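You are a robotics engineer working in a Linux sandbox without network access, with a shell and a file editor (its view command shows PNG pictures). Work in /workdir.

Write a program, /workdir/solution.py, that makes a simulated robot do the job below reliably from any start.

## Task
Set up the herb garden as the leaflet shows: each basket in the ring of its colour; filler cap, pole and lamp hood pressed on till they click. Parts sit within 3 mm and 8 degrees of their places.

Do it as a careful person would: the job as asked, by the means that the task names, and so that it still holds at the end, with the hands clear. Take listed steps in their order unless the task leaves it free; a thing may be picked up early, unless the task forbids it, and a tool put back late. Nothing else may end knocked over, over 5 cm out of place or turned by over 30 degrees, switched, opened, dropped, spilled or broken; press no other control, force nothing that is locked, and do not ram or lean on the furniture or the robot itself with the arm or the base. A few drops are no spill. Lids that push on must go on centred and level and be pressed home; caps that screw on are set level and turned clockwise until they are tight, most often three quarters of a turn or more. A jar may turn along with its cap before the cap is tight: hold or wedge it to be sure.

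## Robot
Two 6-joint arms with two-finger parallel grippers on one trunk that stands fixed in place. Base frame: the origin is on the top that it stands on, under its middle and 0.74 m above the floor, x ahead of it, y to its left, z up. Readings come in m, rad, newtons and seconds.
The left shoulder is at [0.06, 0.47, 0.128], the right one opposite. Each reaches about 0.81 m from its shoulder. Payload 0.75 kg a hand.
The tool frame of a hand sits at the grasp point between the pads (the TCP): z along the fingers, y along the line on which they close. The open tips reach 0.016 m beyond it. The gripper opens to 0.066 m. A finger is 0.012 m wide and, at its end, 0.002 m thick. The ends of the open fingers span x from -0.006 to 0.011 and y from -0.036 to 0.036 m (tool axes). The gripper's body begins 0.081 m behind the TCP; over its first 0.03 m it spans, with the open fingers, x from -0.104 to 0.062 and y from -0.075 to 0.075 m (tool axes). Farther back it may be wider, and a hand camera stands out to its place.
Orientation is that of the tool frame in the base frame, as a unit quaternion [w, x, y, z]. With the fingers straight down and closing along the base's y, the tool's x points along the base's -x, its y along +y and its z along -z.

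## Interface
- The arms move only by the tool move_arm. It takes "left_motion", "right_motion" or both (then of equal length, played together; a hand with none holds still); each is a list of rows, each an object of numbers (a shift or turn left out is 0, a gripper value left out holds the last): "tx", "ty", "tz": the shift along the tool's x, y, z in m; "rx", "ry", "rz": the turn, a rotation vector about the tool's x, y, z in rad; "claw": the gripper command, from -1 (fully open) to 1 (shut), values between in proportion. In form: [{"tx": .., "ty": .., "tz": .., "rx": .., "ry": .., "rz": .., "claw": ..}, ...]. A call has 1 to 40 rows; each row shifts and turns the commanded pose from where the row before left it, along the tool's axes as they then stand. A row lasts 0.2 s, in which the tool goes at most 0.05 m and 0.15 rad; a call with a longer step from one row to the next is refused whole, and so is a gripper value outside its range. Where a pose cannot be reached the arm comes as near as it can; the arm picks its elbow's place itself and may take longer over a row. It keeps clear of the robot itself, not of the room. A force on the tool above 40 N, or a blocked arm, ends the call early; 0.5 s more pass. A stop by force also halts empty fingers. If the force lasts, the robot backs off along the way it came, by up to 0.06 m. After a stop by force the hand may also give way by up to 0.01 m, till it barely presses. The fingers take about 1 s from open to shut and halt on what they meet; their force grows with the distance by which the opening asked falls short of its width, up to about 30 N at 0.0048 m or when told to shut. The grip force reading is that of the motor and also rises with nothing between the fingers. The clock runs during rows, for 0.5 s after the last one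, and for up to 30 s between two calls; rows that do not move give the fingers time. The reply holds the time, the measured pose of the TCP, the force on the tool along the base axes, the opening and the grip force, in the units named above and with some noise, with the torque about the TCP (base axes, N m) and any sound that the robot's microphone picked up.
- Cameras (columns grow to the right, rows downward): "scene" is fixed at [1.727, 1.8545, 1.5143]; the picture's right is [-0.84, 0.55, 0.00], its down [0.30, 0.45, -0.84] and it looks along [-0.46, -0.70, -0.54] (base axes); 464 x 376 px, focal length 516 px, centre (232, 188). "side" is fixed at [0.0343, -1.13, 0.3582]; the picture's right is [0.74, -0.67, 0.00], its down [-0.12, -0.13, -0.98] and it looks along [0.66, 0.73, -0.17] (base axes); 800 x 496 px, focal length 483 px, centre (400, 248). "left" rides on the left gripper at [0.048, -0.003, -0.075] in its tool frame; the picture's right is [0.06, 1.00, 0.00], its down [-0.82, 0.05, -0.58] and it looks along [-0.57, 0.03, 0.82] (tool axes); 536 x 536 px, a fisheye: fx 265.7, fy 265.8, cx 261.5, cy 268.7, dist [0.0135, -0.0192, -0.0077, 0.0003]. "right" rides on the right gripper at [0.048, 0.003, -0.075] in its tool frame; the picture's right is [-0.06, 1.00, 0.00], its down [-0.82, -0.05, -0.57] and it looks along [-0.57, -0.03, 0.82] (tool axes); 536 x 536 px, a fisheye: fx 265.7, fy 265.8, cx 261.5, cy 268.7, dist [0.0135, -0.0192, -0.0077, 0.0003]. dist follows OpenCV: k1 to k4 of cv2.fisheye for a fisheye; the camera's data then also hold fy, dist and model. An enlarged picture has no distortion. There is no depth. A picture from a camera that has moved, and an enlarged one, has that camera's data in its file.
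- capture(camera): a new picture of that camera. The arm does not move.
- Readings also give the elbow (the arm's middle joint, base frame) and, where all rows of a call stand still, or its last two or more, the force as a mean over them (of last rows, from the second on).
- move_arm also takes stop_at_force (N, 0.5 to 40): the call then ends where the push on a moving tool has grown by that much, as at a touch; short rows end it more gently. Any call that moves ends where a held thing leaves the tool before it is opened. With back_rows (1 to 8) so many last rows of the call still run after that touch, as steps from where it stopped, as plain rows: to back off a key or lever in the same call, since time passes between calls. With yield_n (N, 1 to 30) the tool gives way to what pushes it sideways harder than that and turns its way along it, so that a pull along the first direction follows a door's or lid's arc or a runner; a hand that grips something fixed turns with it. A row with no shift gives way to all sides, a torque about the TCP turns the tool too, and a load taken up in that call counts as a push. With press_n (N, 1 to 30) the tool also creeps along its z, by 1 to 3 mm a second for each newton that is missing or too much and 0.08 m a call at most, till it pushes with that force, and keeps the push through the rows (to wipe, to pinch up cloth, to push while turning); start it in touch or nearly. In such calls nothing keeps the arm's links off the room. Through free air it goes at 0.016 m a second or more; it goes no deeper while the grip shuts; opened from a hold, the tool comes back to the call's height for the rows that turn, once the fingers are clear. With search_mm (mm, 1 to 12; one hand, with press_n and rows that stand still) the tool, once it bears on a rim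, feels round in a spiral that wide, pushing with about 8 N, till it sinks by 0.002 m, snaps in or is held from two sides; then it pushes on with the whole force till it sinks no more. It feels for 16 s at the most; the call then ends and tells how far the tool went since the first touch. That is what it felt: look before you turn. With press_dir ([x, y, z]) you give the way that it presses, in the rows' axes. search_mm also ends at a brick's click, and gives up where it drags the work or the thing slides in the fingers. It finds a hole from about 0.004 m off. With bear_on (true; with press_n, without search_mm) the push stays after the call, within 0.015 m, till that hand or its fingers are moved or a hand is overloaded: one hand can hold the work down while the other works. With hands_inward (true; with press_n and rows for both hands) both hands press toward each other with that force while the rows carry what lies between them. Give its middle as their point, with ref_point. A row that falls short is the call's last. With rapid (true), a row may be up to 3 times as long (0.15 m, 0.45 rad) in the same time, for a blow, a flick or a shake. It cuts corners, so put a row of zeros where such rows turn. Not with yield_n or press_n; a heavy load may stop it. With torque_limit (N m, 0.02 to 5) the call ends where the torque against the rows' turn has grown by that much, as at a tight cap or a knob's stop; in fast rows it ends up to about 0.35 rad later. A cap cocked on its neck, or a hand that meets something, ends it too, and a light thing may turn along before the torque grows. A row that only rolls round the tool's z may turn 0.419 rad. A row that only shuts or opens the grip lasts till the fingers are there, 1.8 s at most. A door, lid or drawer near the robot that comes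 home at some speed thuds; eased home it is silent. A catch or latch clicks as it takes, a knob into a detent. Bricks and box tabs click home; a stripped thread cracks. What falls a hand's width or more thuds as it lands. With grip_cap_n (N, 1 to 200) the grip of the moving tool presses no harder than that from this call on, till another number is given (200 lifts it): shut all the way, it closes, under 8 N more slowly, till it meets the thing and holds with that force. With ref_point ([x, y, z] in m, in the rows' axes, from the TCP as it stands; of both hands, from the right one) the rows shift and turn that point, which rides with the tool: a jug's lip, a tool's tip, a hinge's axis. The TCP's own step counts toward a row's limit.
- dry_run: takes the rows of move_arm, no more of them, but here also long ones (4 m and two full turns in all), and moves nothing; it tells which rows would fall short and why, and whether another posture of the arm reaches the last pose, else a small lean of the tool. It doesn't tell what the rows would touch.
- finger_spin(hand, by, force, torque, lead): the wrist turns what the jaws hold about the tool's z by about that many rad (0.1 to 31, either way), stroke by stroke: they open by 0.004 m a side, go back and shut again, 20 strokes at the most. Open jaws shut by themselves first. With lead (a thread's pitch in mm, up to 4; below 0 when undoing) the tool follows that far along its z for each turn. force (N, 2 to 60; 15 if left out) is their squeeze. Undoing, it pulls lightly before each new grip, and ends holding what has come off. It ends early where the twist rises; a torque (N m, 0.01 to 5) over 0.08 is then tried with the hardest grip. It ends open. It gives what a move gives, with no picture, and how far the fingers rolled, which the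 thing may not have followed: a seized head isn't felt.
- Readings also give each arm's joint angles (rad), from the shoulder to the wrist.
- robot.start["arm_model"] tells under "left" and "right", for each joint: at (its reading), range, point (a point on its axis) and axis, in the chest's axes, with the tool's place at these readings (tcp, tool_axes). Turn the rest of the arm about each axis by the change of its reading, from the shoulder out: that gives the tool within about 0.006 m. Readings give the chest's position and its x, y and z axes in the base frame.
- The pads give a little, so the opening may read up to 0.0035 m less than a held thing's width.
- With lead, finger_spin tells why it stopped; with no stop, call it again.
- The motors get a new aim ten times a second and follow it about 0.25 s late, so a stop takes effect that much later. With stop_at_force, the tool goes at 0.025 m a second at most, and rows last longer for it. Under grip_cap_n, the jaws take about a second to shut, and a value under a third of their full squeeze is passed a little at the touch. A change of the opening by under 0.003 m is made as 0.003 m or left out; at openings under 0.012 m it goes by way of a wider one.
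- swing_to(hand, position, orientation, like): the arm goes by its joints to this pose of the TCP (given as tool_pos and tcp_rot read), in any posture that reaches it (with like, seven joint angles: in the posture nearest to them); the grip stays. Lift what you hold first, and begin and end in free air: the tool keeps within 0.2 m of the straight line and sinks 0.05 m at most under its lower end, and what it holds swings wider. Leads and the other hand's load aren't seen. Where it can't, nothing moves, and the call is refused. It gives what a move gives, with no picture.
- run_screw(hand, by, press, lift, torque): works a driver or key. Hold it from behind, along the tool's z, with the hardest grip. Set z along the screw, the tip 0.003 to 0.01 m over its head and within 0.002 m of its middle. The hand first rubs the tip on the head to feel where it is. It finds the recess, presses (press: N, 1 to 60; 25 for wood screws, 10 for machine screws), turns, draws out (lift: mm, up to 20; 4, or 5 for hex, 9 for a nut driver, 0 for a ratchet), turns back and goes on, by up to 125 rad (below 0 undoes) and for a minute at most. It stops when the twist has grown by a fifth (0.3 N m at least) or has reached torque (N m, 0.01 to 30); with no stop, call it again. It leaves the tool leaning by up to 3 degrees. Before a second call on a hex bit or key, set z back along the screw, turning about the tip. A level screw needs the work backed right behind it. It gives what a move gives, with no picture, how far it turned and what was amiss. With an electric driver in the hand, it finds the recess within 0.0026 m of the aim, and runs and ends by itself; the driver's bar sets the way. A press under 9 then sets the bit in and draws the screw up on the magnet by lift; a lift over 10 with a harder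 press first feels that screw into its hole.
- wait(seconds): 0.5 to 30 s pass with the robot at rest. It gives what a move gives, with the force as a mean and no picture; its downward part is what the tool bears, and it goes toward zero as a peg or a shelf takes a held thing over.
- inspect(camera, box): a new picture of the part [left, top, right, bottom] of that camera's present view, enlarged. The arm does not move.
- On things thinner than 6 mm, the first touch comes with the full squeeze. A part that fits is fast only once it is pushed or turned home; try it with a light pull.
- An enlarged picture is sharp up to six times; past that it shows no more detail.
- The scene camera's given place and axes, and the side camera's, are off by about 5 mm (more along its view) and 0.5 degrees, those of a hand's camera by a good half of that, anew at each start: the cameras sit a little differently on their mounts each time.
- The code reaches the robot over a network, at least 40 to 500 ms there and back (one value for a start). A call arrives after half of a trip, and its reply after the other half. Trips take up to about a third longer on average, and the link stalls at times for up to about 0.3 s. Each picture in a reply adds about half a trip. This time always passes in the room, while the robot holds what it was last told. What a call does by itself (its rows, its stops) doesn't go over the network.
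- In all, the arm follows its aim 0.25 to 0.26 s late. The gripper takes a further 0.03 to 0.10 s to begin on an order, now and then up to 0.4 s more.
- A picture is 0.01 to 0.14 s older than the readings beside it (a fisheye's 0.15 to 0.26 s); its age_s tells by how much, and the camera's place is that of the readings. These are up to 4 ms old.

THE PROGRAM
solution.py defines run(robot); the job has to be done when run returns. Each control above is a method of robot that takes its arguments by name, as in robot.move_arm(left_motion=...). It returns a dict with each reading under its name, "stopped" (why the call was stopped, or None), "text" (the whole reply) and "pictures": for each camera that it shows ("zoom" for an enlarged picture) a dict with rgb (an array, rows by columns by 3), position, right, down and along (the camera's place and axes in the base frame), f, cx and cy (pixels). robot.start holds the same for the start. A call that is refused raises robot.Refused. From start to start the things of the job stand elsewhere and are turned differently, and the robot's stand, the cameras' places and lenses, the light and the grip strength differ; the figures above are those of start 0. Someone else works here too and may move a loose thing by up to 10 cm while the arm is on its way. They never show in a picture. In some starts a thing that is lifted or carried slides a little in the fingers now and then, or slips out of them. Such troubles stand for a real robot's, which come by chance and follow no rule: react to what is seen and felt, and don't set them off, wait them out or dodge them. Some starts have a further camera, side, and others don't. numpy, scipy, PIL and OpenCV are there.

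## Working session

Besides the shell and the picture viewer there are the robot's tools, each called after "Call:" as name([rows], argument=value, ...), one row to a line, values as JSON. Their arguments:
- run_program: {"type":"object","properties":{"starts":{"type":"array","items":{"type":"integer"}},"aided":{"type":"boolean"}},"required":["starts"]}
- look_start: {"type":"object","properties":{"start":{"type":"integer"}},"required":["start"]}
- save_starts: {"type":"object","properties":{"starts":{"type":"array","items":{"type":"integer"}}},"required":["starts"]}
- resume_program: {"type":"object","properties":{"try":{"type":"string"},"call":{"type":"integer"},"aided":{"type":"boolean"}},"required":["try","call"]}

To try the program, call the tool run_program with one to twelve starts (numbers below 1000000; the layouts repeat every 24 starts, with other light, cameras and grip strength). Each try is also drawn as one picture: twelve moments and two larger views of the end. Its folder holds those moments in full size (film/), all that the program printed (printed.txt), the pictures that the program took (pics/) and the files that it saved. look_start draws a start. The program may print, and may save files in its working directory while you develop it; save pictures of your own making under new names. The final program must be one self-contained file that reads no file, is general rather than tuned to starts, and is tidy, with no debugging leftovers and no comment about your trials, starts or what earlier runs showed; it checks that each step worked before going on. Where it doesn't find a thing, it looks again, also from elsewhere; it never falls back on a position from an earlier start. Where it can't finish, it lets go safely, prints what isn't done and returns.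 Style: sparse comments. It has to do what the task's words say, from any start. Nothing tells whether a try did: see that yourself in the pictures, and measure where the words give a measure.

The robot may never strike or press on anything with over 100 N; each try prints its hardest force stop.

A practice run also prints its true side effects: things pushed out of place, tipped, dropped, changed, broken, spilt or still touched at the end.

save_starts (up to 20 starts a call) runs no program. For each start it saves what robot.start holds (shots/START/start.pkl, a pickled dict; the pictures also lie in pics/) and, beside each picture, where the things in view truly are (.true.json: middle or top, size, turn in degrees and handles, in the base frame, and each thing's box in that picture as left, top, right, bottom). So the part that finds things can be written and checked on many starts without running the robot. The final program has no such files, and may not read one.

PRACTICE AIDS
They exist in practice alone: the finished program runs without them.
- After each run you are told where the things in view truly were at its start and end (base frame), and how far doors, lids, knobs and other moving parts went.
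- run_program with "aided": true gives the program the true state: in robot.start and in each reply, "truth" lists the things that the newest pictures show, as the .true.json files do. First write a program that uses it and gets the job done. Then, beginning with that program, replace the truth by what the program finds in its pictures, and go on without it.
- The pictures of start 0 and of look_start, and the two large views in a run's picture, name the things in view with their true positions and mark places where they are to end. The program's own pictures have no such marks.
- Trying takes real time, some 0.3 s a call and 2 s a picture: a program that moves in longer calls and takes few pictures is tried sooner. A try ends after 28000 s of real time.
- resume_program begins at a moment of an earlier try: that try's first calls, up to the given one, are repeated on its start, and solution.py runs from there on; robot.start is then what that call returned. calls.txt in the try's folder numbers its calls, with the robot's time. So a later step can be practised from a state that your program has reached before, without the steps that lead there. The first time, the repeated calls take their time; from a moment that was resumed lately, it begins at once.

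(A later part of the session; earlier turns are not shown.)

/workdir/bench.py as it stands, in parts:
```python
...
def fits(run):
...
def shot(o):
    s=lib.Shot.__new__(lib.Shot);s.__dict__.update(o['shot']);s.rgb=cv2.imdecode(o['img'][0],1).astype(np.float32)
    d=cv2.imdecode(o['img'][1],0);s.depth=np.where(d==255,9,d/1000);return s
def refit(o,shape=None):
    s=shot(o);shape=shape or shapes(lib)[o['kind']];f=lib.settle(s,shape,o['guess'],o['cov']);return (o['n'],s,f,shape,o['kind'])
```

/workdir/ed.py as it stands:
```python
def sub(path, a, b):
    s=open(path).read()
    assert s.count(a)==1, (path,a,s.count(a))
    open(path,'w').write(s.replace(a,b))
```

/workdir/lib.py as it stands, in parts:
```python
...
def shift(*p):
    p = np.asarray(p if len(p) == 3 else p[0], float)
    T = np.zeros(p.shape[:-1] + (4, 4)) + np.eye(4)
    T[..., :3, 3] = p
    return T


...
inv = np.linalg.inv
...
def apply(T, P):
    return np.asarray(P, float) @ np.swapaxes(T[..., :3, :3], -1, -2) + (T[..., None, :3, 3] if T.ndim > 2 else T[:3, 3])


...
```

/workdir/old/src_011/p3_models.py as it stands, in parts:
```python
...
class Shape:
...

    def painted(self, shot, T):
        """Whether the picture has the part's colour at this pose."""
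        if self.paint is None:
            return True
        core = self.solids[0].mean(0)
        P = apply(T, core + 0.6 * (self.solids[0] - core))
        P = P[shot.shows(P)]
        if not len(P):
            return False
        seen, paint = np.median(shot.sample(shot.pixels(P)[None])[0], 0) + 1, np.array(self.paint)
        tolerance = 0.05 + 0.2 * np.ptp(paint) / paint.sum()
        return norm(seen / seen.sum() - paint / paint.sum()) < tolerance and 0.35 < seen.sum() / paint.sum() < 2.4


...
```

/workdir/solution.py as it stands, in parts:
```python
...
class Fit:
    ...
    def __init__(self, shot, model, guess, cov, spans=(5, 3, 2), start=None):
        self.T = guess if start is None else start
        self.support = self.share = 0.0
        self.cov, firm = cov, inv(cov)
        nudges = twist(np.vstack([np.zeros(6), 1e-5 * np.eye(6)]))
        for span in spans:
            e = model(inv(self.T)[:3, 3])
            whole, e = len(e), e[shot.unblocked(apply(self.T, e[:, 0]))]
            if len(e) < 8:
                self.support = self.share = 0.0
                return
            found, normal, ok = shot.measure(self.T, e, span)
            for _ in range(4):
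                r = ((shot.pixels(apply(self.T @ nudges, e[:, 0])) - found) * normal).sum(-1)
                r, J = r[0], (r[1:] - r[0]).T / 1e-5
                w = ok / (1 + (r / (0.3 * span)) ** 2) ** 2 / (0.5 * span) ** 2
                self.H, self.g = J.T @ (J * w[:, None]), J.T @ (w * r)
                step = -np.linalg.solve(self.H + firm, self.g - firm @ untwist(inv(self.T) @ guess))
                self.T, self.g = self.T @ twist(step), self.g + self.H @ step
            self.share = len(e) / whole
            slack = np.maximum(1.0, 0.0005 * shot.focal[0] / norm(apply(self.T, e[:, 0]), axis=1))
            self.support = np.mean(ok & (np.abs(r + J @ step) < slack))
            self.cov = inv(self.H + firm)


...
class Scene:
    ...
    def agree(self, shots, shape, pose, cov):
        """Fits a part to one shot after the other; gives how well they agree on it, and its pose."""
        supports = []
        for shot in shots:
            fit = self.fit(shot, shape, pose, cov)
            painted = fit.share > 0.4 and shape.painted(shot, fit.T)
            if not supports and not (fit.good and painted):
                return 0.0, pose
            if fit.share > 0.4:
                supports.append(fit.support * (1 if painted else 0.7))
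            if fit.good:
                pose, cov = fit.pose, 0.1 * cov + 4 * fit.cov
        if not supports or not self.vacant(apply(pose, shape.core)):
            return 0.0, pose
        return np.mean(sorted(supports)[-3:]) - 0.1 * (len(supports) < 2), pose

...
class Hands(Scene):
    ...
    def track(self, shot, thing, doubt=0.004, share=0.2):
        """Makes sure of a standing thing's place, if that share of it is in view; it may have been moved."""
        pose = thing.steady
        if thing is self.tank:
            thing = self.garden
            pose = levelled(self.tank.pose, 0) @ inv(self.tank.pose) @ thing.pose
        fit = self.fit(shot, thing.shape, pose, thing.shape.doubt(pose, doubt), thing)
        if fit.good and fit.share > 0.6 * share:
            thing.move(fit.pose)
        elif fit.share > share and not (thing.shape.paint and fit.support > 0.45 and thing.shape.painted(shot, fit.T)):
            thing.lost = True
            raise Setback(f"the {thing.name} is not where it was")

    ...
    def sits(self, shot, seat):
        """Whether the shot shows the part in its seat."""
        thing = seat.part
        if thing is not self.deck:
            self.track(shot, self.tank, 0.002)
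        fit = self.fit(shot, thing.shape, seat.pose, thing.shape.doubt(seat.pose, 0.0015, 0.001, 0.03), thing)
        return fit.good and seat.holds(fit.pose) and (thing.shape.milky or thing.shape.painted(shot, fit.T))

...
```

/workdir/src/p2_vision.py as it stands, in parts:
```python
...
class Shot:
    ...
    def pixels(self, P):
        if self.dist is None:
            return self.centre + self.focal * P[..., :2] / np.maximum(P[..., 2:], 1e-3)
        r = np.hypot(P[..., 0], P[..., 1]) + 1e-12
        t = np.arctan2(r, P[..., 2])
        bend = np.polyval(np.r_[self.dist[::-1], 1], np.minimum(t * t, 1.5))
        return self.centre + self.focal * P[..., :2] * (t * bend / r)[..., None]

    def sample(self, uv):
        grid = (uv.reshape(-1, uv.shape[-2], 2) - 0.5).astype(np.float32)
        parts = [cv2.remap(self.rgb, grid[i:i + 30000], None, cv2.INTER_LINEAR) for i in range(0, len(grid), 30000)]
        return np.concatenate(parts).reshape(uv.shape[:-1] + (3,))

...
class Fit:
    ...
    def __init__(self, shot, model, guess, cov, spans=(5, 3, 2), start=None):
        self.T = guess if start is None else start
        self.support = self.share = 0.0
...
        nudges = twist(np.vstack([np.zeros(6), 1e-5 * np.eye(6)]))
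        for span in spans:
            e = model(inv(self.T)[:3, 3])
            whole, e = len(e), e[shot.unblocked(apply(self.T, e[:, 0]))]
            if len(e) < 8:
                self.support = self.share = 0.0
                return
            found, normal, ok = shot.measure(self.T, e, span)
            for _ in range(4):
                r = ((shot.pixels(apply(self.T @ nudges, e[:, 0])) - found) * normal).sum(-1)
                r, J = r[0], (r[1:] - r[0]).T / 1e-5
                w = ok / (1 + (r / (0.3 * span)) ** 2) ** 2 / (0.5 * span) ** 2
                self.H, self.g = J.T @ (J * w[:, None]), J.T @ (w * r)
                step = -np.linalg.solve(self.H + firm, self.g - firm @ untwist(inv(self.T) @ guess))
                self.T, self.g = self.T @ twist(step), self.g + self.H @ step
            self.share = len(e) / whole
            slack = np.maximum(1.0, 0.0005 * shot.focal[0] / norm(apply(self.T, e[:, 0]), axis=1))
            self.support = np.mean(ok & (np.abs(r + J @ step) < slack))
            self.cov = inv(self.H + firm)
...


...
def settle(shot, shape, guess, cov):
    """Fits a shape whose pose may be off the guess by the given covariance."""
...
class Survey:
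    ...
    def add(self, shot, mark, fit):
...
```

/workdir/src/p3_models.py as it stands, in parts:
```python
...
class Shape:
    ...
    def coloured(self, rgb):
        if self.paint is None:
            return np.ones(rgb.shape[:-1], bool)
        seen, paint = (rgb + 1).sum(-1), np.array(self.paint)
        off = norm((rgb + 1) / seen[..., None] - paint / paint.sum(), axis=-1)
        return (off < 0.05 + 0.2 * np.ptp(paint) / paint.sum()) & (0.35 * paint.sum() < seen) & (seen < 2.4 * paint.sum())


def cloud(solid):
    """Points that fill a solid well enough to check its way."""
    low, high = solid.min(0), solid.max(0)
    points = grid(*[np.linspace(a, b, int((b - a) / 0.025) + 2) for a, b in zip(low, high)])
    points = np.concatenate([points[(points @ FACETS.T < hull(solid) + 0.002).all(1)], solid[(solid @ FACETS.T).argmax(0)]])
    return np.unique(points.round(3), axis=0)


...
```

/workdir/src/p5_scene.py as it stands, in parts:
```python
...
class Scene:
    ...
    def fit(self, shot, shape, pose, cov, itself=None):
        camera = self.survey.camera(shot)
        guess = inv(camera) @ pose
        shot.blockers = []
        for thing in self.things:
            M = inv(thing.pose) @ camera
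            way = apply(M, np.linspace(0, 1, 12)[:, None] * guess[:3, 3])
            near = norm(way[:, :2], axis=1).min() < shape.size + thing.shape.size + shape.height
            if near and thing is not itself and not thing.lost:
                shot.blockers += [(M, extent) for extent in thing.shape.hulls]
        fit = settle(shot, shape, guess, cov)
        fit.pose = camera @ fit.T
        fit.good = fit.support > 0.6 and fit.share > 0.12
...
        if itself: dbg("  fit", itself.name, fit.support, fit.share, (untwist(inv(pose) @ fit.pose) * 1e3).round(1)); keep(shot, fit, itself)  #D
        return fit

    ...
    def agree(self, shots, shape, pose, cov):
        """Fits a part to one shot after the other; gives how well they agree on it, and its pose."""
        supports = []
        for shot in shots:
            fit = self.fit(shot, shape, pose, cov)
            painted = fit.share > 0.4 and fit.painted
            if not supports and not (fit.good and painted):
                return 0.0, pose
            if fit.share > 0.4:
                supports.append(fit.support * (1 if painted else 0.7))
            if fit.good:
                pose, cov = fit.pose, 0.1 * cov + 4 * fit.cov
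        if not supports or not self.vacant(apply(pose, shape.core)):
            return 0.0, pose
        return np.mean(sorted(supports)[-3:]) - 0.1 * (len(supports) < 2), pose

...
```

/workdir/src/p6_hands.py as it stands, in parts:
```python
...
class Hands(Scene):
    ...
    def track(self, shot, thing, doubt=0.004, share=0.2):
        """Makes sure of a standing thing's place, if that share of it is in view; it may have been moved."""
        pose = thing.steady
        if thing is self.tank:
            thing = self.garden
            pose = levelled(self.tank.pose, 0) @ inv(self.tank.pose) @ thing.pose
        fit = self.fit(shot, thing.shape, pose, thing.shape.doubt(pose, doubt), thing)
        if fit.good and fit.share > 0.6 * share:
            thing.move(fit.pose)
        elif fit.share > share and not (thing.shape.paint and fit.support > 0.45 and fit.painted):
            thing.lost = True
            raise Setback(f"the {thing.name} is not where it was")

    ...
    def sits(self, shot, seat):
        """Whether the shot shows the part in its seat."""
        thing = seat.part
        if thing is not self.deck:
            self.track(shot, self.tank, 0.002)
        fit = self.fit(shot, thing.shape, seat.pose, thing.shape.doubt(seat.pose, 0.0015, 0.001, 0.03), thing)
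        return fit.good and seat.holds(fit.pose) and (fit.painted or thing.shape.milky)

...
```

```bash
cd /workdir && export OMP_NUM_THREADS=1 && cat > a.py <<'E'
from ed import sub
V,A,S,H,J,M='src/p2_vision.py','src/p4_arm.py','src/p5_scene.py','src/p6_hands.py','src/p7_job.py','src/p3_models.py'
sub(V,'''            self.cov = inv(self.H + firm)
''','''            self.cov = inv(self.H + firm)
            self.colours = shot.sample(shot.pixels(apply(self.T, e[None, :, 0] - 0.003 * e[:, 2])))[0]
''')
sub(V,'''        self.cov, firm = cov, inv(cov)
''','''        self.cov, firm, self.colours = cov, inv(cov), np.zeros((1, 3))
''')
s=open(M).read();a=s.index('\n    def painted');b=s.index('\n\ndef cloud');open(M,'w').write(s[:a]+s[b:])
sub(S,'''        fit.good = fit.support > 0.6 and fit.share > 0.12
''','''        fit.good = fit.support > 0.6 and fit.share > 0.12
        fit.painted = shape.coloured(fit.colours).mean() > 0.25
''')
sub(S,'fit.share > 0.4 and shape.painted(shot, fit.T)','fit.share > 0.4 and fit.painted')
sub(H,'thing.shape.painted(shot, fit.T)):','fit.painted):')
sub(H,'(thing.shape.milky or thing.shape.painted(shot, fit.T))','(fit.painted or thing.shape.milky)')
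E
python3 a.py && python3 build.py && cat > b.py <<'E'
import bench,off,lib,sys,collections,pickle
from off import np
rng=np.random.default_rng(0)
R=collections.defaultdict(list);N=collections.defaultdict(list)
for run in [f'013_start{k}' for k in (0,1,3,4,6,7,8)]+['014_start9','014_start10','014_start15']:
    F=bench.fits(run);seen=set()
    for i,o in enumerate(F):
        kind='BASKET' if o['kind'] in lib.HUES else o['kind']
        if kind in('DECK','TANK','MOUTH','HOOD','POLE'): continue
        key=(o['n'],o['kind'],tuple(o['guess'][:3,3].round(2)))
        if key in seen or o['share']<.3: continue
        seen.add(key)
        n,s,f,shape,_=bench.refit(o)
        W=o['cam']@f.T;tag=kind+('_held' if o['held'] else '_in' if W[2,3]>.03 or (kind=='PUMP' and W[1,3]<.2) else '')
        if run=='014_start15' and kind=='PUMP' and n>82: print(n,round(f.support,2),shape.coloured(f.colours).mean().round(2));continue
        if f.support>.6: R[tag].append((shape.coloured(f.colours).mean(),*np.median(f.colours,0)))
        if not o['held'] and i%2==0:
            a=rng.uniform(0,6.28);G=np.linalg.inv(o['cam'])@lib.shift(.04*np.cos(a),.04*np.sin(a),0)@o['cam']@o['guess']
            g=lib.settle(s,shape,G,o['cov'])
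            if g.share>.3: N[tag].append(shape.coloured(g.colours).mean())
for t in sorted(R):
    a=np.array(R[t]);print('%-12s n=%4d coloured p0,2,10,50 %s'%(t,len(a),np.percentile(a[:,0],[0,2,10,50]).round(2)),'rgb',np.percentile(a[:,1:],[0,50,100],axis=0).round().astype(int).tolist(),'neg p50,90',np.percentile(N[t] or [0],[50,90]).round(2))
E
time python3 b.py
```

```text
84 0.36 0.31
89 0.33 0.03
92 0.35 0.98
98 0.84 0.86
102 0.5 0.45
106 0.77 0.32
110 0.66 0.55
BASKET       n= 231 coloured p0,2,10,50 [0.13 0.17 0.29 0.71] rgb [[30, 33, 21], [84, 76, 57], [251, 217, 165]] neg p50,90 [0.08 0.31]
BASKET_held  n= 148 coloured p0,2,10,50 [0.15 0.17 0.28 0.55] rgb [[34, 37, 18], [86, 77, 62], [171, 139, 163]] neg p50,90 [0. 0.]
BASKET_in    n=  91 coloured p0,2,10,50 [0.   0.   0.44 1.  ] rgb [[38, 35, 27], [116, 92, 69], [231, 203, 196]] neg p50,90 [0.16 0.31]
CAP          n=  25 coloured p0,2,10,50 [0.61 0.71 0.85 1.  ] rgb [[112, 106, 90], [171, 163, 149], [252, 251, 249]] neg p50,90 [0.   0.13]
CAP_held     n=  20 coloured p0,2,10,50 [0.48 0.65 0.99 1.  ] rgb [[99, 95, 87], [140, 132, 117], [233, 229, 221]] neg p50,90 [0. 0.]
CAP_in       n=  14 coloured p0,2,10,50 [1. 1. 1. 1.] rgb [[138, 133, 120], [192, 184, 179], [255, 254, 244]] neg p50,90 [0.75 0.82]
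CONE         n= 206 coloured p0,2,10,50 [0.47 0.77 0.86 1.  ] rgb [[20, 14, 9], [52, 39, 30], [102, 78, 65]] neg p50,90 [0.47 0.85]
CONE_held    n= 138 coloured p0,2,10,50 [0.68 0.73 0.78 0.95] rgb [[24, 17, 13], [40, 29, 21], [57, 44, 35]] neg p50,90 [0. 0.]
CONE_in      n=  94 coloured p0,2,10,50 [0.88 0.92 0.96 1.  ] rgb [[43, 33, 26], [66, 50, 40], [108, 86, 71]] neg p50,90 [0.   0.12]
DOME         n= 106 coloured p0,2,10,50 [0.79 0.86 1.   1.  ] rgb [[94, 98, 87], [131, 131, 119], [174, 175, 164]] neg p50,90 [0.35 0.85]
DOME_held    n= 126 coloured p0,2,10,50 [0.67 0.77 0.84 1.  ] rgb [[88, 94, 82], [129, 129, 123], [182, 187, 184]] neg p50,90 [0. 0.]
DOME_in      n=  49 coloured p0,2,10,50 [0.46 0.48 0.67 0.97] rgb [[97, 103, 95], [119, 119, 115], [170, 168, 165]] neg p50,90 [0.63 0.85]
PUMP         n=  23 coloured p0,2,10,50 [0.8  0.85 0.93 1.  ] rgb [[27, 27, 25], [41, 41, 39], [70, 66, 70]] neg p50,90 [0.18 0.33]
PUMP_held    n=  35 coloured p0,2,10,50 [0.6  0.65 0.78 0.93] rgb [[20, 19, 17], [32, 32, 32], [67, 64, 61]] neg p50,90 [0. 0.]
PUMP_in      n=  10 coloured p0,2,10,50 [0.73 0.74 0.76 0.82] rgb [[33, 33, 34], [55, 55, 56], [72, 70, 71]] neg p50,90 [0.39 0.46]
real	2m6.401s
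user	2m5.050s
sys	0m0.676s
```

```bash
cd /workdir && ls && wc -l src/*.py && cat b.py
```

```text
a.py
b.py
b2.py
bench.py
build.py
cal8.py
calfit.py
ctl.py
dev.py
drift.py
drops.py
ed.py
eng.py
expl.py
kin.py
lib.py
m_deck.py
m_fing.py
m_parts.py
m_tank.py
mont.py
off.py
old
pics
rp.py
runs
shape.py
shots
solution.py
src
start0
stock.py
sv0.pkl
sv1.pkl
t_det.py
t_small.py
t_stock.py
tru.py
truth.py
vis0.py
x_survey.py
[ctx4] pole model: tenon dark + creases (yaw ambiguity 65deg); LOOKOUTS regrouped (t_stock.py offline order no longer matches: left has 4 views).
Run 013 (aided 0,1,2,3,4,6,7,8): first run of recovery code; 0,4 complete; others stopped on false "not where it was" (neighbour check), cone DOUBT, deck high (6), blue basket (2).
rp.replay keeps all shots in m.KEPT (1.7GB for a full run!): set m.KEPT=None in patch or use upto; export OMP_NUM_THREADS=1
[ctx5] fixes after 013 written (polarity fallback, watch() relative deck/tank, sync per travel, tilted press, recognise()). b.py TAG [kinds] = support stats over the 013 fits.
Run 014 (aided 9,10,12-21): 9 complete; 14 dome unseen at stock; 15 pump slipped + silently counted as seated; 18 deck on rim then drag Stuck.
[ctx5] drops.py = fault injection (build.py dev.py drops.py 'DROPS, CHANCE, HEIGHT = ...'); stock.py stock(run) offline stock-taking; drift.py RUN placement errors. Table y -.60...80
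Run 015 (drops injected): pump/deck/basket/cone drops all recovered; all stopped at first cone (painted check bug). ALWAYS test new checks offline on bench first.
  144 src/p1_geom.py
  364 src/p2_vision.py
  200 src/p3_models.py
  194 src/p4_arm.py
  233 src/p5_scene.py
  275 src/p6_hands.py
  285 src/p7_job.py
 1695 total
import bench,off,lib,sys,collections,pickle
from off import np
rng=np.random.default_rng(0)
R=collections.defaultdict(list);N=collections.defaultdict(list)
for run in [f'013_start{k}' for k in (0,1,3,4,6,7,8)]+['014_start9','014_start10','014_start15']:
    F=bench.fits(run);seen=set()
    for i,o in enumerate(F):
        kind='BASKET' if o['kind'] in lib.HUES else o['kind']
        if kind in('DECK','TANK','MOUTH','HOOD','POLE'): continue
        key=(o['n'],o['kind'],tuple(o['guess'][:3,3].round(2)))
        if key in seen or o['share']<.3: continue
        seen.add(key)
        n,s,f,shape,_=bench.refit(o)
        W=o['cam']@f.T;tag=kind+('_held' if o['held'] else '_in' if W[2,3]>.03 or (kind=='PUMP' and W[1,3]<.2) else '')
        if run=='014_start15' and kind=='PUMP' and n>82: print(n,round(f.support,2),shape.coloured(f.colours).mean().round(2));continue
        if f.support>.6: R[tag].append((shape.coloured(f.colours).mean(),*np.median(f.colours,0)))
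        if not o['held'] and i%2==0:
            a=rng.uniform(0,6.28);G=np.linalg.inv(o['cam'])@lib.shift(.04*np.cos(a),.04*np.sin(a),0)@o['cam']@o['guess']
            g=lib.settle(s,shape,G,o['cov'])
            if g.share>.3: N[tag].append(shape.coloured(g.colours).mean())
for t in sorted(R):
    a=np.array(R[t]);print('%-12s n=%4d coloured p0,2,10,50 %s'%(t,len(a),np.percentile(a[:,0],[0,2,10,50]).round(2)),'rgb',np.percentile(a[:,1:],[0,50,100],axis=0).round().astype(int).tolist(),'neg p50,90',np.percentile(N[t] or [0],[50,90]).round(2))
```

```bash
cd /workdir && cat src/p1_geom.py src/p2_vision.py
```

```text
"""Sets up the herb garden: pump, deck, baskets, cones, domes, filler cap, pole, hood.

The hand cameras do all the finding. Parts are located by fitting their outlines,
and the same fits calibrate both arms. Poses are 4x4 matrices, in metres.
"""
import contextlib
import copy
import itertools

import cv2
import numpy as np
from scipy.spatial.transform import Rotation

PI = np.pi
EX, EY, EZ = np.eye(3)


# ---------------------------------------------------------------- poses

def turn(axis, angle):
    angle = np.asarray(angle, float)
    i, j = (axis + 1) % 3, (axis + 2) % 3
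    T = np.zeros(angle.shape + (4, 4)) + np.eye(4)
    T[..., i, i] = T[..., j, j] = np.cos(angle)
    T[..., j, i] = np.sin(angle)
    T[..., i, j] = -np.sin(angle)
    return T


def shift(*p):
    p = np.asarray(p if len(p) == 3 else p[0], float)
    T = np.zeros(p.shape[:-1] + (4, 4)) + np.eye(4)
    T[..., :3, 3] = p
    return T


def flat(x, y, z, yaw=0.0):
    return shift(x, y, z) @ turn(2, yaw)


def twist(v):
    v = np.asarray(v, float)
    T = shift(v[..., :3])
    T[..., :3, :3] = Rotation.from_rotvec(v[..., 3:].reshape(-1, 3).copy()).as_matrix().reshape(T.shape[:-2] + (3, 3))
    return T


def untwist(T):
    w = Rotation.from_matrix(T[..., :3, :3].reshape(-1, 3, 3)).as_rotvec()
    return np.concatenate([T[..., :3, 3], w.reshape(T.shape[:-2] + (3,))], -1)


def blend(A, B, f):
    return A @ twist(f * untwist(inv(A) @ B))


inv = np.linalg.inv
norm = np.linalg.norm


def apply(T, P):
    return np.asarray(P, float) @ np.swapaxes(T[..., :3, :3], -1, -2) + (T[..., None, :3, 3] if T.ndim > 2 else T[:3, 3])


def unit(v):
    return v / (norm(v, axis=-1, keepdims=True) + 1e-12)


def wrap(a):
    return (a + PI) % (2 * PI) - PI


def yaw_of(T):
    return np.arctan2(T[..., 1, 0] - T[..., 0, 1], T[..., 0, 0] + T[..., 1, 1])


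def lean_of(T):
    return np.arccos(np.clip(T[..., 2, 2], -1, 1))


def levelled(T, z=None):
    return flat(T[0, 3], T[1, 3], T[2, 3] if z is None else z, yaw_of(T))


def upright(T):
    return lean_of(T) < 0.1


def raised(T, dz):
    return shift(np.multiply.outer(dz, EZ)) @ T


def grid(*axes):
    return np.stack(np.meshgrid(*axes, indexing="ij"), -1).reshape(-1, len(axes))


def pointing(heading, tilt=0.0):
    """Fingers down, their tips swung out by tilt toward the heading."""
    return turn(2, heading) @ turn(1, PI - tilt)


# ---------------------------------------------------------------- arm geometry

UPPER, FORE, HAND, CRANK = 0.3059, 0.3, 0.1998, 0.196
SIDE = {"left": -1, "right": 1}
SHOULDER = {"left": np.array([0.06, 0.47, 0.128]), "right": np.array([0.06, -0.47, 0.128])}
LOWEST = np.array([-3.0, -1.75, 0.30, -2.9, 0.15, -2.95])
HIGHEST = np.array([3.0, 1.19, 3.0, 2.9, 2.15, 2.95])


def forward(side, q):
    s = SIDE[side]
    a, b, c, d, e, f = np.moveaxis(q, -1, 0)
    return (shift(SHOULDER[side]) @ turn(2, s * a) @ turn(1, b + CRANK) @ shift(0, 0, UPPER) @ turn(1, c - CRANK)
            @ shift(0, 0, FORE) @ turn(2, s * d) @ turn(1, e) @ turn(2, s * f) @ shift(0, 0, HAND))


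def wrist_of(side, T):
    return T[..., :3, 3] - HAND * T[..., :3, 2] - SHOULDER[side]


def backward(side, T):
    """Joint angles for a tool pose; out of reach, the arm is stretched toward it."""
    s = SIDE[side]
    x, y, z = np.moveaxis(wrist_of(side, T), -1, 0)
    d = np.clip(np.sqrt(x * x + y * y + z * z), 0.1, UPPER + FORE - 1e-6)
    heading, slope = np.arctan2(y, x), np.arctan2(np.hypot(x, y), z)
    b = slope - np.arccos((UPPER ** 2 + d * d - FORE ** 2) / (2 * UPPER * d)) - CRANK
    c = slope + np.arccos((FORE ** 2 + d * d - UPPER ** 2) / (2 * FORE * d)) - b
    M = inv(turn(2, heading) @ turn(1, b + c)) @ T
    return np.stack([s * heading, b, c, s * np.arctan2(M[..., 1, 2], M[..., 0, 2]),
                     np.arccos(np.clip(M[..., 2, 2], -1, 1)), s * np.arctan2(M[..., 2, 1], -M[..., 2, 0])], -1)


def elbow_of(side, q):
    upper = turn(2, SIDE[side] * q[..., 0]) @ turn(1, q[..., 1] + CRANK)
    return SHOULDER[side] + UPPER * upper[..., :3, 2]


def levers(q):
    """Horizontal spans of the upper arm, the forearm and the hand."""
    b, c, d, e = (q[..., i] for i in (1, 2, 3, 4))
    hand = np.sin(b + c) * np.cos(e) + np.cos(b + c) * np.sin(e) * np.cos(d)
    return UPPER * np.sin(b + CRANK), FORE * np.sin(b + c), HAND * hand


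# ---------------------------------------------------------------- edge fitting

ANY = ZERO = np.zeros(3)
BRIGHT = np.ones(3) / 3
WHITE = np.array([-0.3, 0.2, 0.9])


def edges(points, along, outward, tint):
    """Edge samples: place, direction, outer side and the colour weights that are higher inside."""
    return np.stack([np.broadcast_to(a, np.shape(points)) for a in (points, along, outward, tint)], 1).astype(float)


def line(a, b, outward, tint, n, trim=0.06):
    a, b = np.array(a, float), np.array(b, float)
    return edges(a + np.linspace(trim, 1 - trim, n)[:, None] * (b - a), unit(b - a), unit(np.array(outward)), tint)


def circle(centre, radius, tint, n, out=1):
    a = 2 * PI * (np.arange(n) + 0.5) / n
    d = np.stack([np.cos(a), np.sin(a), 0 * a], 1)
    return edges(centre + radius * d, np.cross(EZ, d), out * d, tint)


def frame(centre, half_x, half_y, tint, n, out=1):
    sides = [(s * EX * half_x, EY * half_y) for s in (-1, 1)] + [(s * EY * half_y, EX * half_x) for s in (-1, 1)]
    return np.concatenate([line(centre + c - u, centre + c + u, out * unit(c), tint, n, 0.15) for c, u in sides])


def lathe(*profile, n=40):
    a = 2 * PI * np.arange(n) / n
    return np.concatenate([np.stack([r * np.cos(a), r * np.sin(a), z + 0 * a], 1) for r, z in profile])


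def block(half_x, y0, y1, z0, z1, corner=0.0, bevel=0.0):
    """A box with rounded upright corners and rounded top and bottom edges."""
    arc = np.linspace(0, PI / 2, 5)
    return np.unique([(sx * (half_x - corner + (corner - bevel * (1 - np.cos(b))) * np.cos(a)),
                       y + sy * (-corner + (corner - bevel * (1 - np.cos(b))) * np.sin(a)),
                       z - sz * bevel * (1 - np.sin(b)))
                      for sx in (-1, 1) for sy, y in ((-1, y0), (1, y1)) for sz, z in ((-1, z0), (1, z1))
                      for a in arc for b in arc], axis=0)


FACETS = np.concatenate([lathe((1, 0), n=16), unit(lathe((1, 1), (1, -1), n=8)), [EZ, -EZ]])


def hull(solid):
    """A convex solid as its extent along each facet direction."""
    return (solid @ FACETS.T).max(0)


def rim(solid, eye):
    """The corners of a convex solid's outline from the eye, and the outward normals between them."""
    d = unit(solid - eye)
    axis = unit(d.min(0) + d.max(0))
    u = unit(np.cross(axis, EX if abs(axis[0]) < 0.8 else EY))
    xy = np.stack([d @ u, d @ np.cross(axis, u)], 1) / np.maximum(d @ axis, 0.05)[:, None]
    a = solid[cv2.convexHull(xy.astype(np.float32), returnPoints=False)[:, 0]]
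    n = unit(np.cross(np.roll(a, -1, 0) - a, a - eye))
    return a, n * -np.sign((n @ d.mean(0)).sum())


def outline(contours, eye, density=1.0):
    """The outer contour of convex solids, each given with its tint and number of samples."""
    rims = [rim(solid, eye) for solid, _, _ in contours]
    out = []
    for k, ((a, normal), (_, tint, n)) in enumerate(zip(rims, contours)):
        span = norm(unit(np.roll(a, -1, 0) - eye) - unit(a - eye), axis=1)
        at, ends = np.arange(0.5, density * n) * span.sum() / (density * n + 0.5), np.cumsum(span)
        i = np.minimum(np.searchsorted(ends, at), len(a) - 1)
        along = (np.roll(a, -1, 0) - a)[i]
        points = a[i] + along * (1 - (ends[i] - at) / span[i])[:, None]
        free = np.ones(len(at), bool)
        for _, other in rims[:k] + rims[k + 1:]:
            free &= (unit(points - eye) @ other.T).max(-1) > 0.004
        out.append(edges(points, unit(along), normal[i], tint)[free])
    return out


class Shot:
    """A picture of a hand camera. Points are given in the camera's frame."""

    def __init__(self, picture):
        self.rgb = picture["rgb"].astype(np.float32)
        axes = np.array([picture["right"], picture["down"], picture["along"]]).T
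        self.read = shift(picture["position"])
        self.read[:3, :3] = Rotation.from_matrix(axes).as_matrix()
        self.dist = picture.get("dist")
        self.focal = np.array([picture["f"], picture.get("fy", picture["f"])])
        self.centre = np.array([picture["cx"], picture["cy"]])
        self.depth = self.border = np.pad(np.full(np.array(self.rgb.shape[:2]) - 10, 9.0), 5)
        self.blockers = []

    def bare(self):
        shot = copy.copy(self)
        shot.depth, shot.blockers = self.border, []
        return shot

    def greyness(self):
        """The same shot, bright where it is pale and of a cool grey."""
        shot = copy.copy(self)
        colour = np.ptp(self.rgb * np.float32([1.07, 0.965, 0.98]), axis=-1)
        shot.rgb = np.dstack([0.3 * self.rgb.mean(-1) - 1.6 * colour] * 3)
        return shot

    def behind(self, solids):
        """The same shot, with what lies behind these convex solids blanked."""
        shot = copy.copy(self)
        shot.depth = self.depth.copy()
        for solid in solids:
            if unit(solid)[:, 2].min() > 0.05:
                a = rim(solid, ZERO)[0]
                ring = a[:, None] + np.arange(0, 1, 0.2)[:, None] * (np.roll(a, -1, 0) - a)[:, None]
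                ring = [self.pixels(ring.reshape(-1, 3)).astype(np.int32)]
                mask = cv2.polylines(cv2.fillPoly(np.zeros(self.depth.shape, np.uint8), ring, 1), ring, True, 1, 4)
                np.minimum(shot.depth, norm(solid, axis=1).min(), out=shot.depth, where=mask > 0)
        return shot

    def pixels(self, P):
        if self.dist is None:
            return self.centre + self.focal * P[..., :2] / np.maximum(P[..., 2:], 1e-3)
        r = np.hypot(P[..., 0], P[..., 1]) + 1e-12
        t = np.arctan2(r, P[..., 2])
        bend = np.polyval(np.r_[self.dist[::-1], 1], np.minimum(t * t, 1.5))
        return self.centre + self.focal * P[..., :2] * (t * bend / r)[..., None]

    def sample(self, uv):
        grid = (uv.reshape(-1, uv.shape[-2], 2) - 0.5).astype(np.float32)
        parts = [cv2.remap(self.rgb, grid[i:i + 30000], None, cv2.INTER_LINEAR) for i in range(0, len(grid), 30000)]
        return np.concatenate(parts).reshape(uv.shape[:-1] + (3,))

    def shows(self, P, uv=None):
        u, v = np.moveaxis(np.clip(self.pixels(P) if uv is None else uv, 0, np.array(self.depth.shape[::-1]) - 1), -1, 0)
        distance = norm(P, axis=-1)
        return (distance < self.depth[v.astype(int), u.astype(int)]) & (P[..., 2] > 0.49 * distance)

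    def unblocked(self, P):
        free = self.shows(P)
        end = 1 - 0.004 / norm(P, axis=1)
        for M, extent in self.blockers:
            a, b = FACETS @ M[:3, 3] - extent - 0.001, apply(M, P) @ FACETS.T - extent - 0.001
            t = a / (a - b + 1e-12)
            enter = np.where(a > 0, np.where(b > 0, 2, t), 0).max(1)
            leave = np.where((a <= 0) & (b > 0), t, 1).min(1)
            free &= enter >= np.minimum(leave, end)
        return free

    def normals(self, T, e):
        P = apply(T, e[:, 0])
        uv = self.pixels(P)
        along = unit(self.pixels(apply(T, e[:, 0] + 1e-4 * e[:, 1])) - uv)
        normal = along[..., ::-1] * [1, -1]
        outward = self.pixels(apply(T, e[:, 0] + 1e-4 * e[:, 2])) - uv
        return uv, along, normal * np.where((normal * outward).sum(-1, keepdims=True) < 0, -1, 1)

    def measure(self, T, e, span, faint=4.0):
        """For each edge sample the strongest edge within span pixels across it."""
        uv, along, normal = self.normals(T, e)
        k = np.arange(-span - 2, span + 2.1, 0.5)
        at = uv[:, None] + k[:, None] * normal[:, None]
        s = sum(self.sample(at + a * along[:, None]) for a in (-1.5, -0.5, 0.5, 1.5)) / 4
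        step = (s[:, :-4] + s[:, 1:-3] - s[:, 3:-1] - s[:, 4:]) / 2
        g = np.maximum(contrast(step, e[:, None, 3]), 0.45 * contrast(step, ANY))
        k = k[3:-3]
        peak = (g[:, 1:-1] >= g[:, :-2]) & (g[:, 1:-1] > g[:, 2:]) & (g[:, 1:-1] > faint)
        i = np.argmax(np.sqrt(np.abs(g[:, 1:-1])) * peak * np.exp(-0.6 * (k / span) ** 2), 1)
        rows = np.arange(len(e))
        a, b, c = g[rows, i], g[rows, i + 1], g[rows, i + 2]
        off = k[i] + 0.25 * np.clip((a - c) / np.minimum(a - 2 * b + c, -1e-6), -1, 1)
        return uv + off[:, None] * normal, normal, peak[rows, i]


def contrast(step, tint):
    return np.where(tint.any(-1), (step * tint).sum(-1), norm(step, axis=-1) / 1.7)


class Fit:
    """Fits a model's edges to a shot, from a guess with the given covariance, in the model's frame."""

    def __init__(self, shot, model, guess, cov, spans=(5, 3, 2), start=None):
        self.T = guess if start is None else start
        self.support = self.share = 0.0
        self.cov, firm, self.colours = cov, inv(cov), np.zeros((1, 3))
        nudges = twist(np.vstack([np.zeros(6), 1e-5 * np.eye(6)]))
        for span in spans:
            e = model(inv(self.T)[:3, 3])
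            whole, e = len(e), e[shot.unblocked(apply(self.T, e[:, 0]))]
            if len(e) < 8:
                self.support = self.share = 0.0
                return
            found, normal, ok = shot.measure(self.T, e, span)
            for _ in range(4):
                r = ((shot.pixels(apply(self.T @ nudges, e[:, 0])) - found) * normal).sum(-1)
                r, J = r[0], (r[1:] - r[0]).T / 1e-5
                w = ok / (1 + (r / (0.3 * span)) ** 2) ** 2 / (0.5 * span) ** 2
                self.H, self.g = J.T @ (J * w[:, None]), J.T @ (w * r)
                step = -np.linalg.solve(self.H + firm, self.g - firm @ untwist(inv(self.T) @ guess))
                self.T, self.g = self.T @ twist(step), self.g + self.H @ step
            self.share = len(e) / whole
            slack = np.maximum(1.0, 0.0005 * shot.focal[0] / norm(apply(self.T, e[:, 0]), axis=1))
            self.support = np.mean(ok & (np.abs(r + J @ step) < slack))
            self.cov = inv(self.H + firm)
            self.colours = shot.sample(shot.pixels(apply(self.T, e[None, :, 0] - 0.003 * e[:, 2])))[0]


def scan(shot, model, poses, gap):
    """How well the model's edges show at each of many nearby poses."""
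    e = model(inv(poses[len(poses) // 2])[:3, 3])
    inner, outer = (apply(poses, e[:, 0] + s * gap * unit(e[:, 2])) for s in (-1, 1))
    uv = shot.pixels(inner)
    g = contrast(shot.sample(uv) - shot.sample(shot.pixels(outer)), e[:, 3])
    seen = shot.shows(inner, uv)
    return (np.maximum(np.tanh(g / 25), -0.5) * seen).sum(1) / (0.6 * seen.sum(1) + 0.4 * len(e))


DRAWS = 1.3 * np.random.default_rng(0).standard_normal((600, 6)) * (np.arange(600) != 300)[:, None]


def settle(shot, shape, guess, cov):
    """Fits a shape whose pose may be off the guess by the given covariance."""
    draws = DRAWS @ np.linalg.cholesky(cov).T
    points = shape.rough(inv(guess)[:3, 3])[::4, 0]
    doubt = np.sqrt(apply(twist(draws[:40]), points).var(0).sum(-1).mean() / 3)
    scale = shot.focal[0] / norm(apply(guess, points), axis=1).mean()
    plain = Fit(shot, shape.edges, guess, cov, (5, 4, 3, 2))
    if plain.support > 0.88:
        return plain
    T, coarse = guess, shot.greyness() if shape.milky else shot
    for part in (1, 0.3):
        if part * doubt * scale > 1.5:
            score = scan(coarse, shape.rough, T @ twist(part * draws), np.clip(0.7 * part * doubt, 0.0015, 0.008))
            T = T @ twist(part * np.average(draws, 0, np.exp(60 * (score - score.max()))))
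    wide = Fit(shot, shape.edges, guess, cov, [s for s in (14, 10, 7, 5, 4, 3, 2) if s <= max(5, doubt * scale)], T)
    return wide if wide.support > plain.support + 0.02 else plain


def search(shot, camera, shape, centre, half, stance):
    """Likely poses of a shape that rests in this stance within a rectangle, best first."""
    coarse = shot.greyness() if shape.milky else shot
    standing = abs(stance[2, 2]) > 0.99
    size = shape.size if standing else max(shape.size, shape.height / 2)
    turns = shape.turns if standing else 1
    step = np.clip(size / 6, 0.003, 0.008) if standing else 0.004
    yaws = np.arange(0, 2 * PI / turns, min(0.4, 2 * step / size)) if turns else [0]
    cells = grid(*[step * np.arange(-5, 6)] * 2, [0])
    found = []
    for tile in grid(*[11 * step * (np.arange(n) - (n - 1) / 2) for n in np.ceil(2 * np.array(half) / (11 * step))]):
        at = cells + np.r_[centre[:2] + tile, 0]
        P = apply(inv(camera), at + apply(stance, shape.core))
        if not (shot.shows(P) & shape.coloured(shot.sample(shot.pixels(P)[None])[0])).any():
            continue
        for yaw in yaws:
            poses = shift(at) @ turn(2, yaw if turns else np.arctan2(*(at - camera[:3, 3])[:, 1::-1].T)) @ stance
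            score = scan(coarse, shape.rough, inv(camera) @ poses, 0.8 * step)
            found.append((score.max(), poses[score.argmax()]))
    best = []
    for score, T in sorted(found, key=lambda f: -f[0]):
        if score > 0.3 and len(best) < 14 and all(shape.apart(T, other) > 3 * step for other in best):
            best.append(T)
    return best


def spread(*sigmas):
    return np.diag(np.square(sigmas))


def carried(cov, T):
    """A pose covariance of frame A, seen in frame B = A @ T."""
    R, p = T[:3, :3], T[:3, 3]
    M = np.block([[R.T, R.T @ np.cross(np.eye(3), p).T], [np.zeros((3, 3)), R.T]])
    return M @ cov @ M.T


# ---------------------------------------------------------------- calibration

SHOT_NOISE = spread(*[0.0003] * 3, *[0.0015] * 3)


class Survey:
    """Finds each arm's joint offsets, bending and camera mount from sightings of things at rest."""

    PER_ARM = [0.035, 0.02, 0.02, 0.07, 0.05, 0.05] + [0.0025] * 3 + [0.007] * 3 + [0.015] * 3 + [0.0015] * 3 + [0.003] * 2

    def __init__(self, mounts):
        self.mounts = mounts
        self.sigma = np.array(self.PER_ARM * 2)
        self.x = np.zeros(len(self.sigma))
        self.cov = np.diag(self.sigma ** 2)
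        self.marks, self.sightings = [], []

    def own(self, side, x=None):
        n = len(self.PER_ARM)
        start = n * (side == "right")
        return (self.x if x is None else x)[..., start:start + n]

    def offsets(self, side, q, x=None):
        a = self.own(side, x)
        upper, fore, hand = levers(q)
        load = np.stack([0 * fore, upper + fore - 0.45, fore - 0.28, 0 * fore, hand, 0 * fore], -1)
        return a[..., :6] + a[..., [12, 12, 13, 13, 14, 14]] * load

    def footing(self, side, x=None):
        a = self.own(side, x)
        return shift(SHOULDER[side] + a[..., 15:18]) @ turn(0, a[..., 18]) @ turn(1, a[..., 19]) @ shift(-SHOULDER[side])

    def tool(self, side, q, x=None):
        return self.footing(side, x) @ forward(side, q + self.offsets(side, q, x))

    def mount(self, side, x=None):
        return self.mounts[side] @ twist(self.own(side, x)[..., 6:12])

    def camera(self, shot):
        return self.tool(shot.side, shot.q) @ self.mount(shot.side)

    def joints(self, side, T):
        q = backward(side, inv(self.footing(side)) @ T)
        return q - self.offsets(side, q - self.offsets(side, q))

    def add_mark(self, T, reach=0.05, yaw=0.3):
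        self.marks.append((len(self.x), T))
        self.sigma = np.r_[self.sigma, reach, reach, yaw]
        self.x = np.r_[self.x, 0, 0, 0]
        self.cov = np.pad(self.cov, (0, 3))
        self.cov[-3:, -3:] = spread(reach, reach, yaw)
        return len(self.marks) - 1

    def mark(self, mark, x=None):
        i, T = self.marks[mark]
        a = (self.x if x is None else x)[..., i:i + 3]
        return T @ shift(a * [1, 1, 0]) @ turn(2, a[..., 2])

    def view(self, side, q, mark, x):
        """A mark's pose in the camera's frame; mark None is the tool itself."""
        seen = np.eye(4) if mark is None else inv(self.tool(side, q, x)) @ self.mark(mark, x)
        return inv(self.mount(side, x)) @ seen

    def linear(self, side, q, mark, T=None):
        used = self.own(side, np.arange(len(self.x)))
        if mark is not None:
            used = np.r_[used, self.marks[mark][0] + np.arange(3)]
        x = np.tile(self.x, (len(used) + 1, 1))
        x[1 + np.arange(len(used)), used] += 1e-6
        views = self.view(side, q, mark, x)
        r = untwist(inv(views[0] if T is None else T) @ views)
        return views[0], r[0], (r[1:] - r[0]).T / 1e-6, used

    def expect(self, shot, mark):
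        T, _, J, used = self.linear(shot.side, shot.q, mark)
        return T, J @ self.cov[np.ix_(used, used)] @ J.T + carried(SHOT_NOISE, T)

    def add(self, shot, mark, fit):
        noise = carried(SHOT_NOISE, fit.T) * (0.05 if mark is None else 1)
        soften = inv(np.eye(6) + fit.H @ noise)
        self.sightings.append((shot.side, shot.q, mark, fit.T, soften @ fit.H, soften @ fit.g))
        for _ in range(3 if len(self.sightings) < 16 else 1):
            H, g = np.diag(self.sigma ** -2), self.x / self.sigma ** 2
            for side, q, seen, T, firm, pull in self.sightings:
                _, r, J, used = self.linear(side, q, seen, T)
                H[np.ix_(used, used)] += J.T @ firm @ J
                g[used] += J.T @ (firm @ r + pull)
            self.cov = inv(H)
            self.x = self.x - self.cov @ g
```

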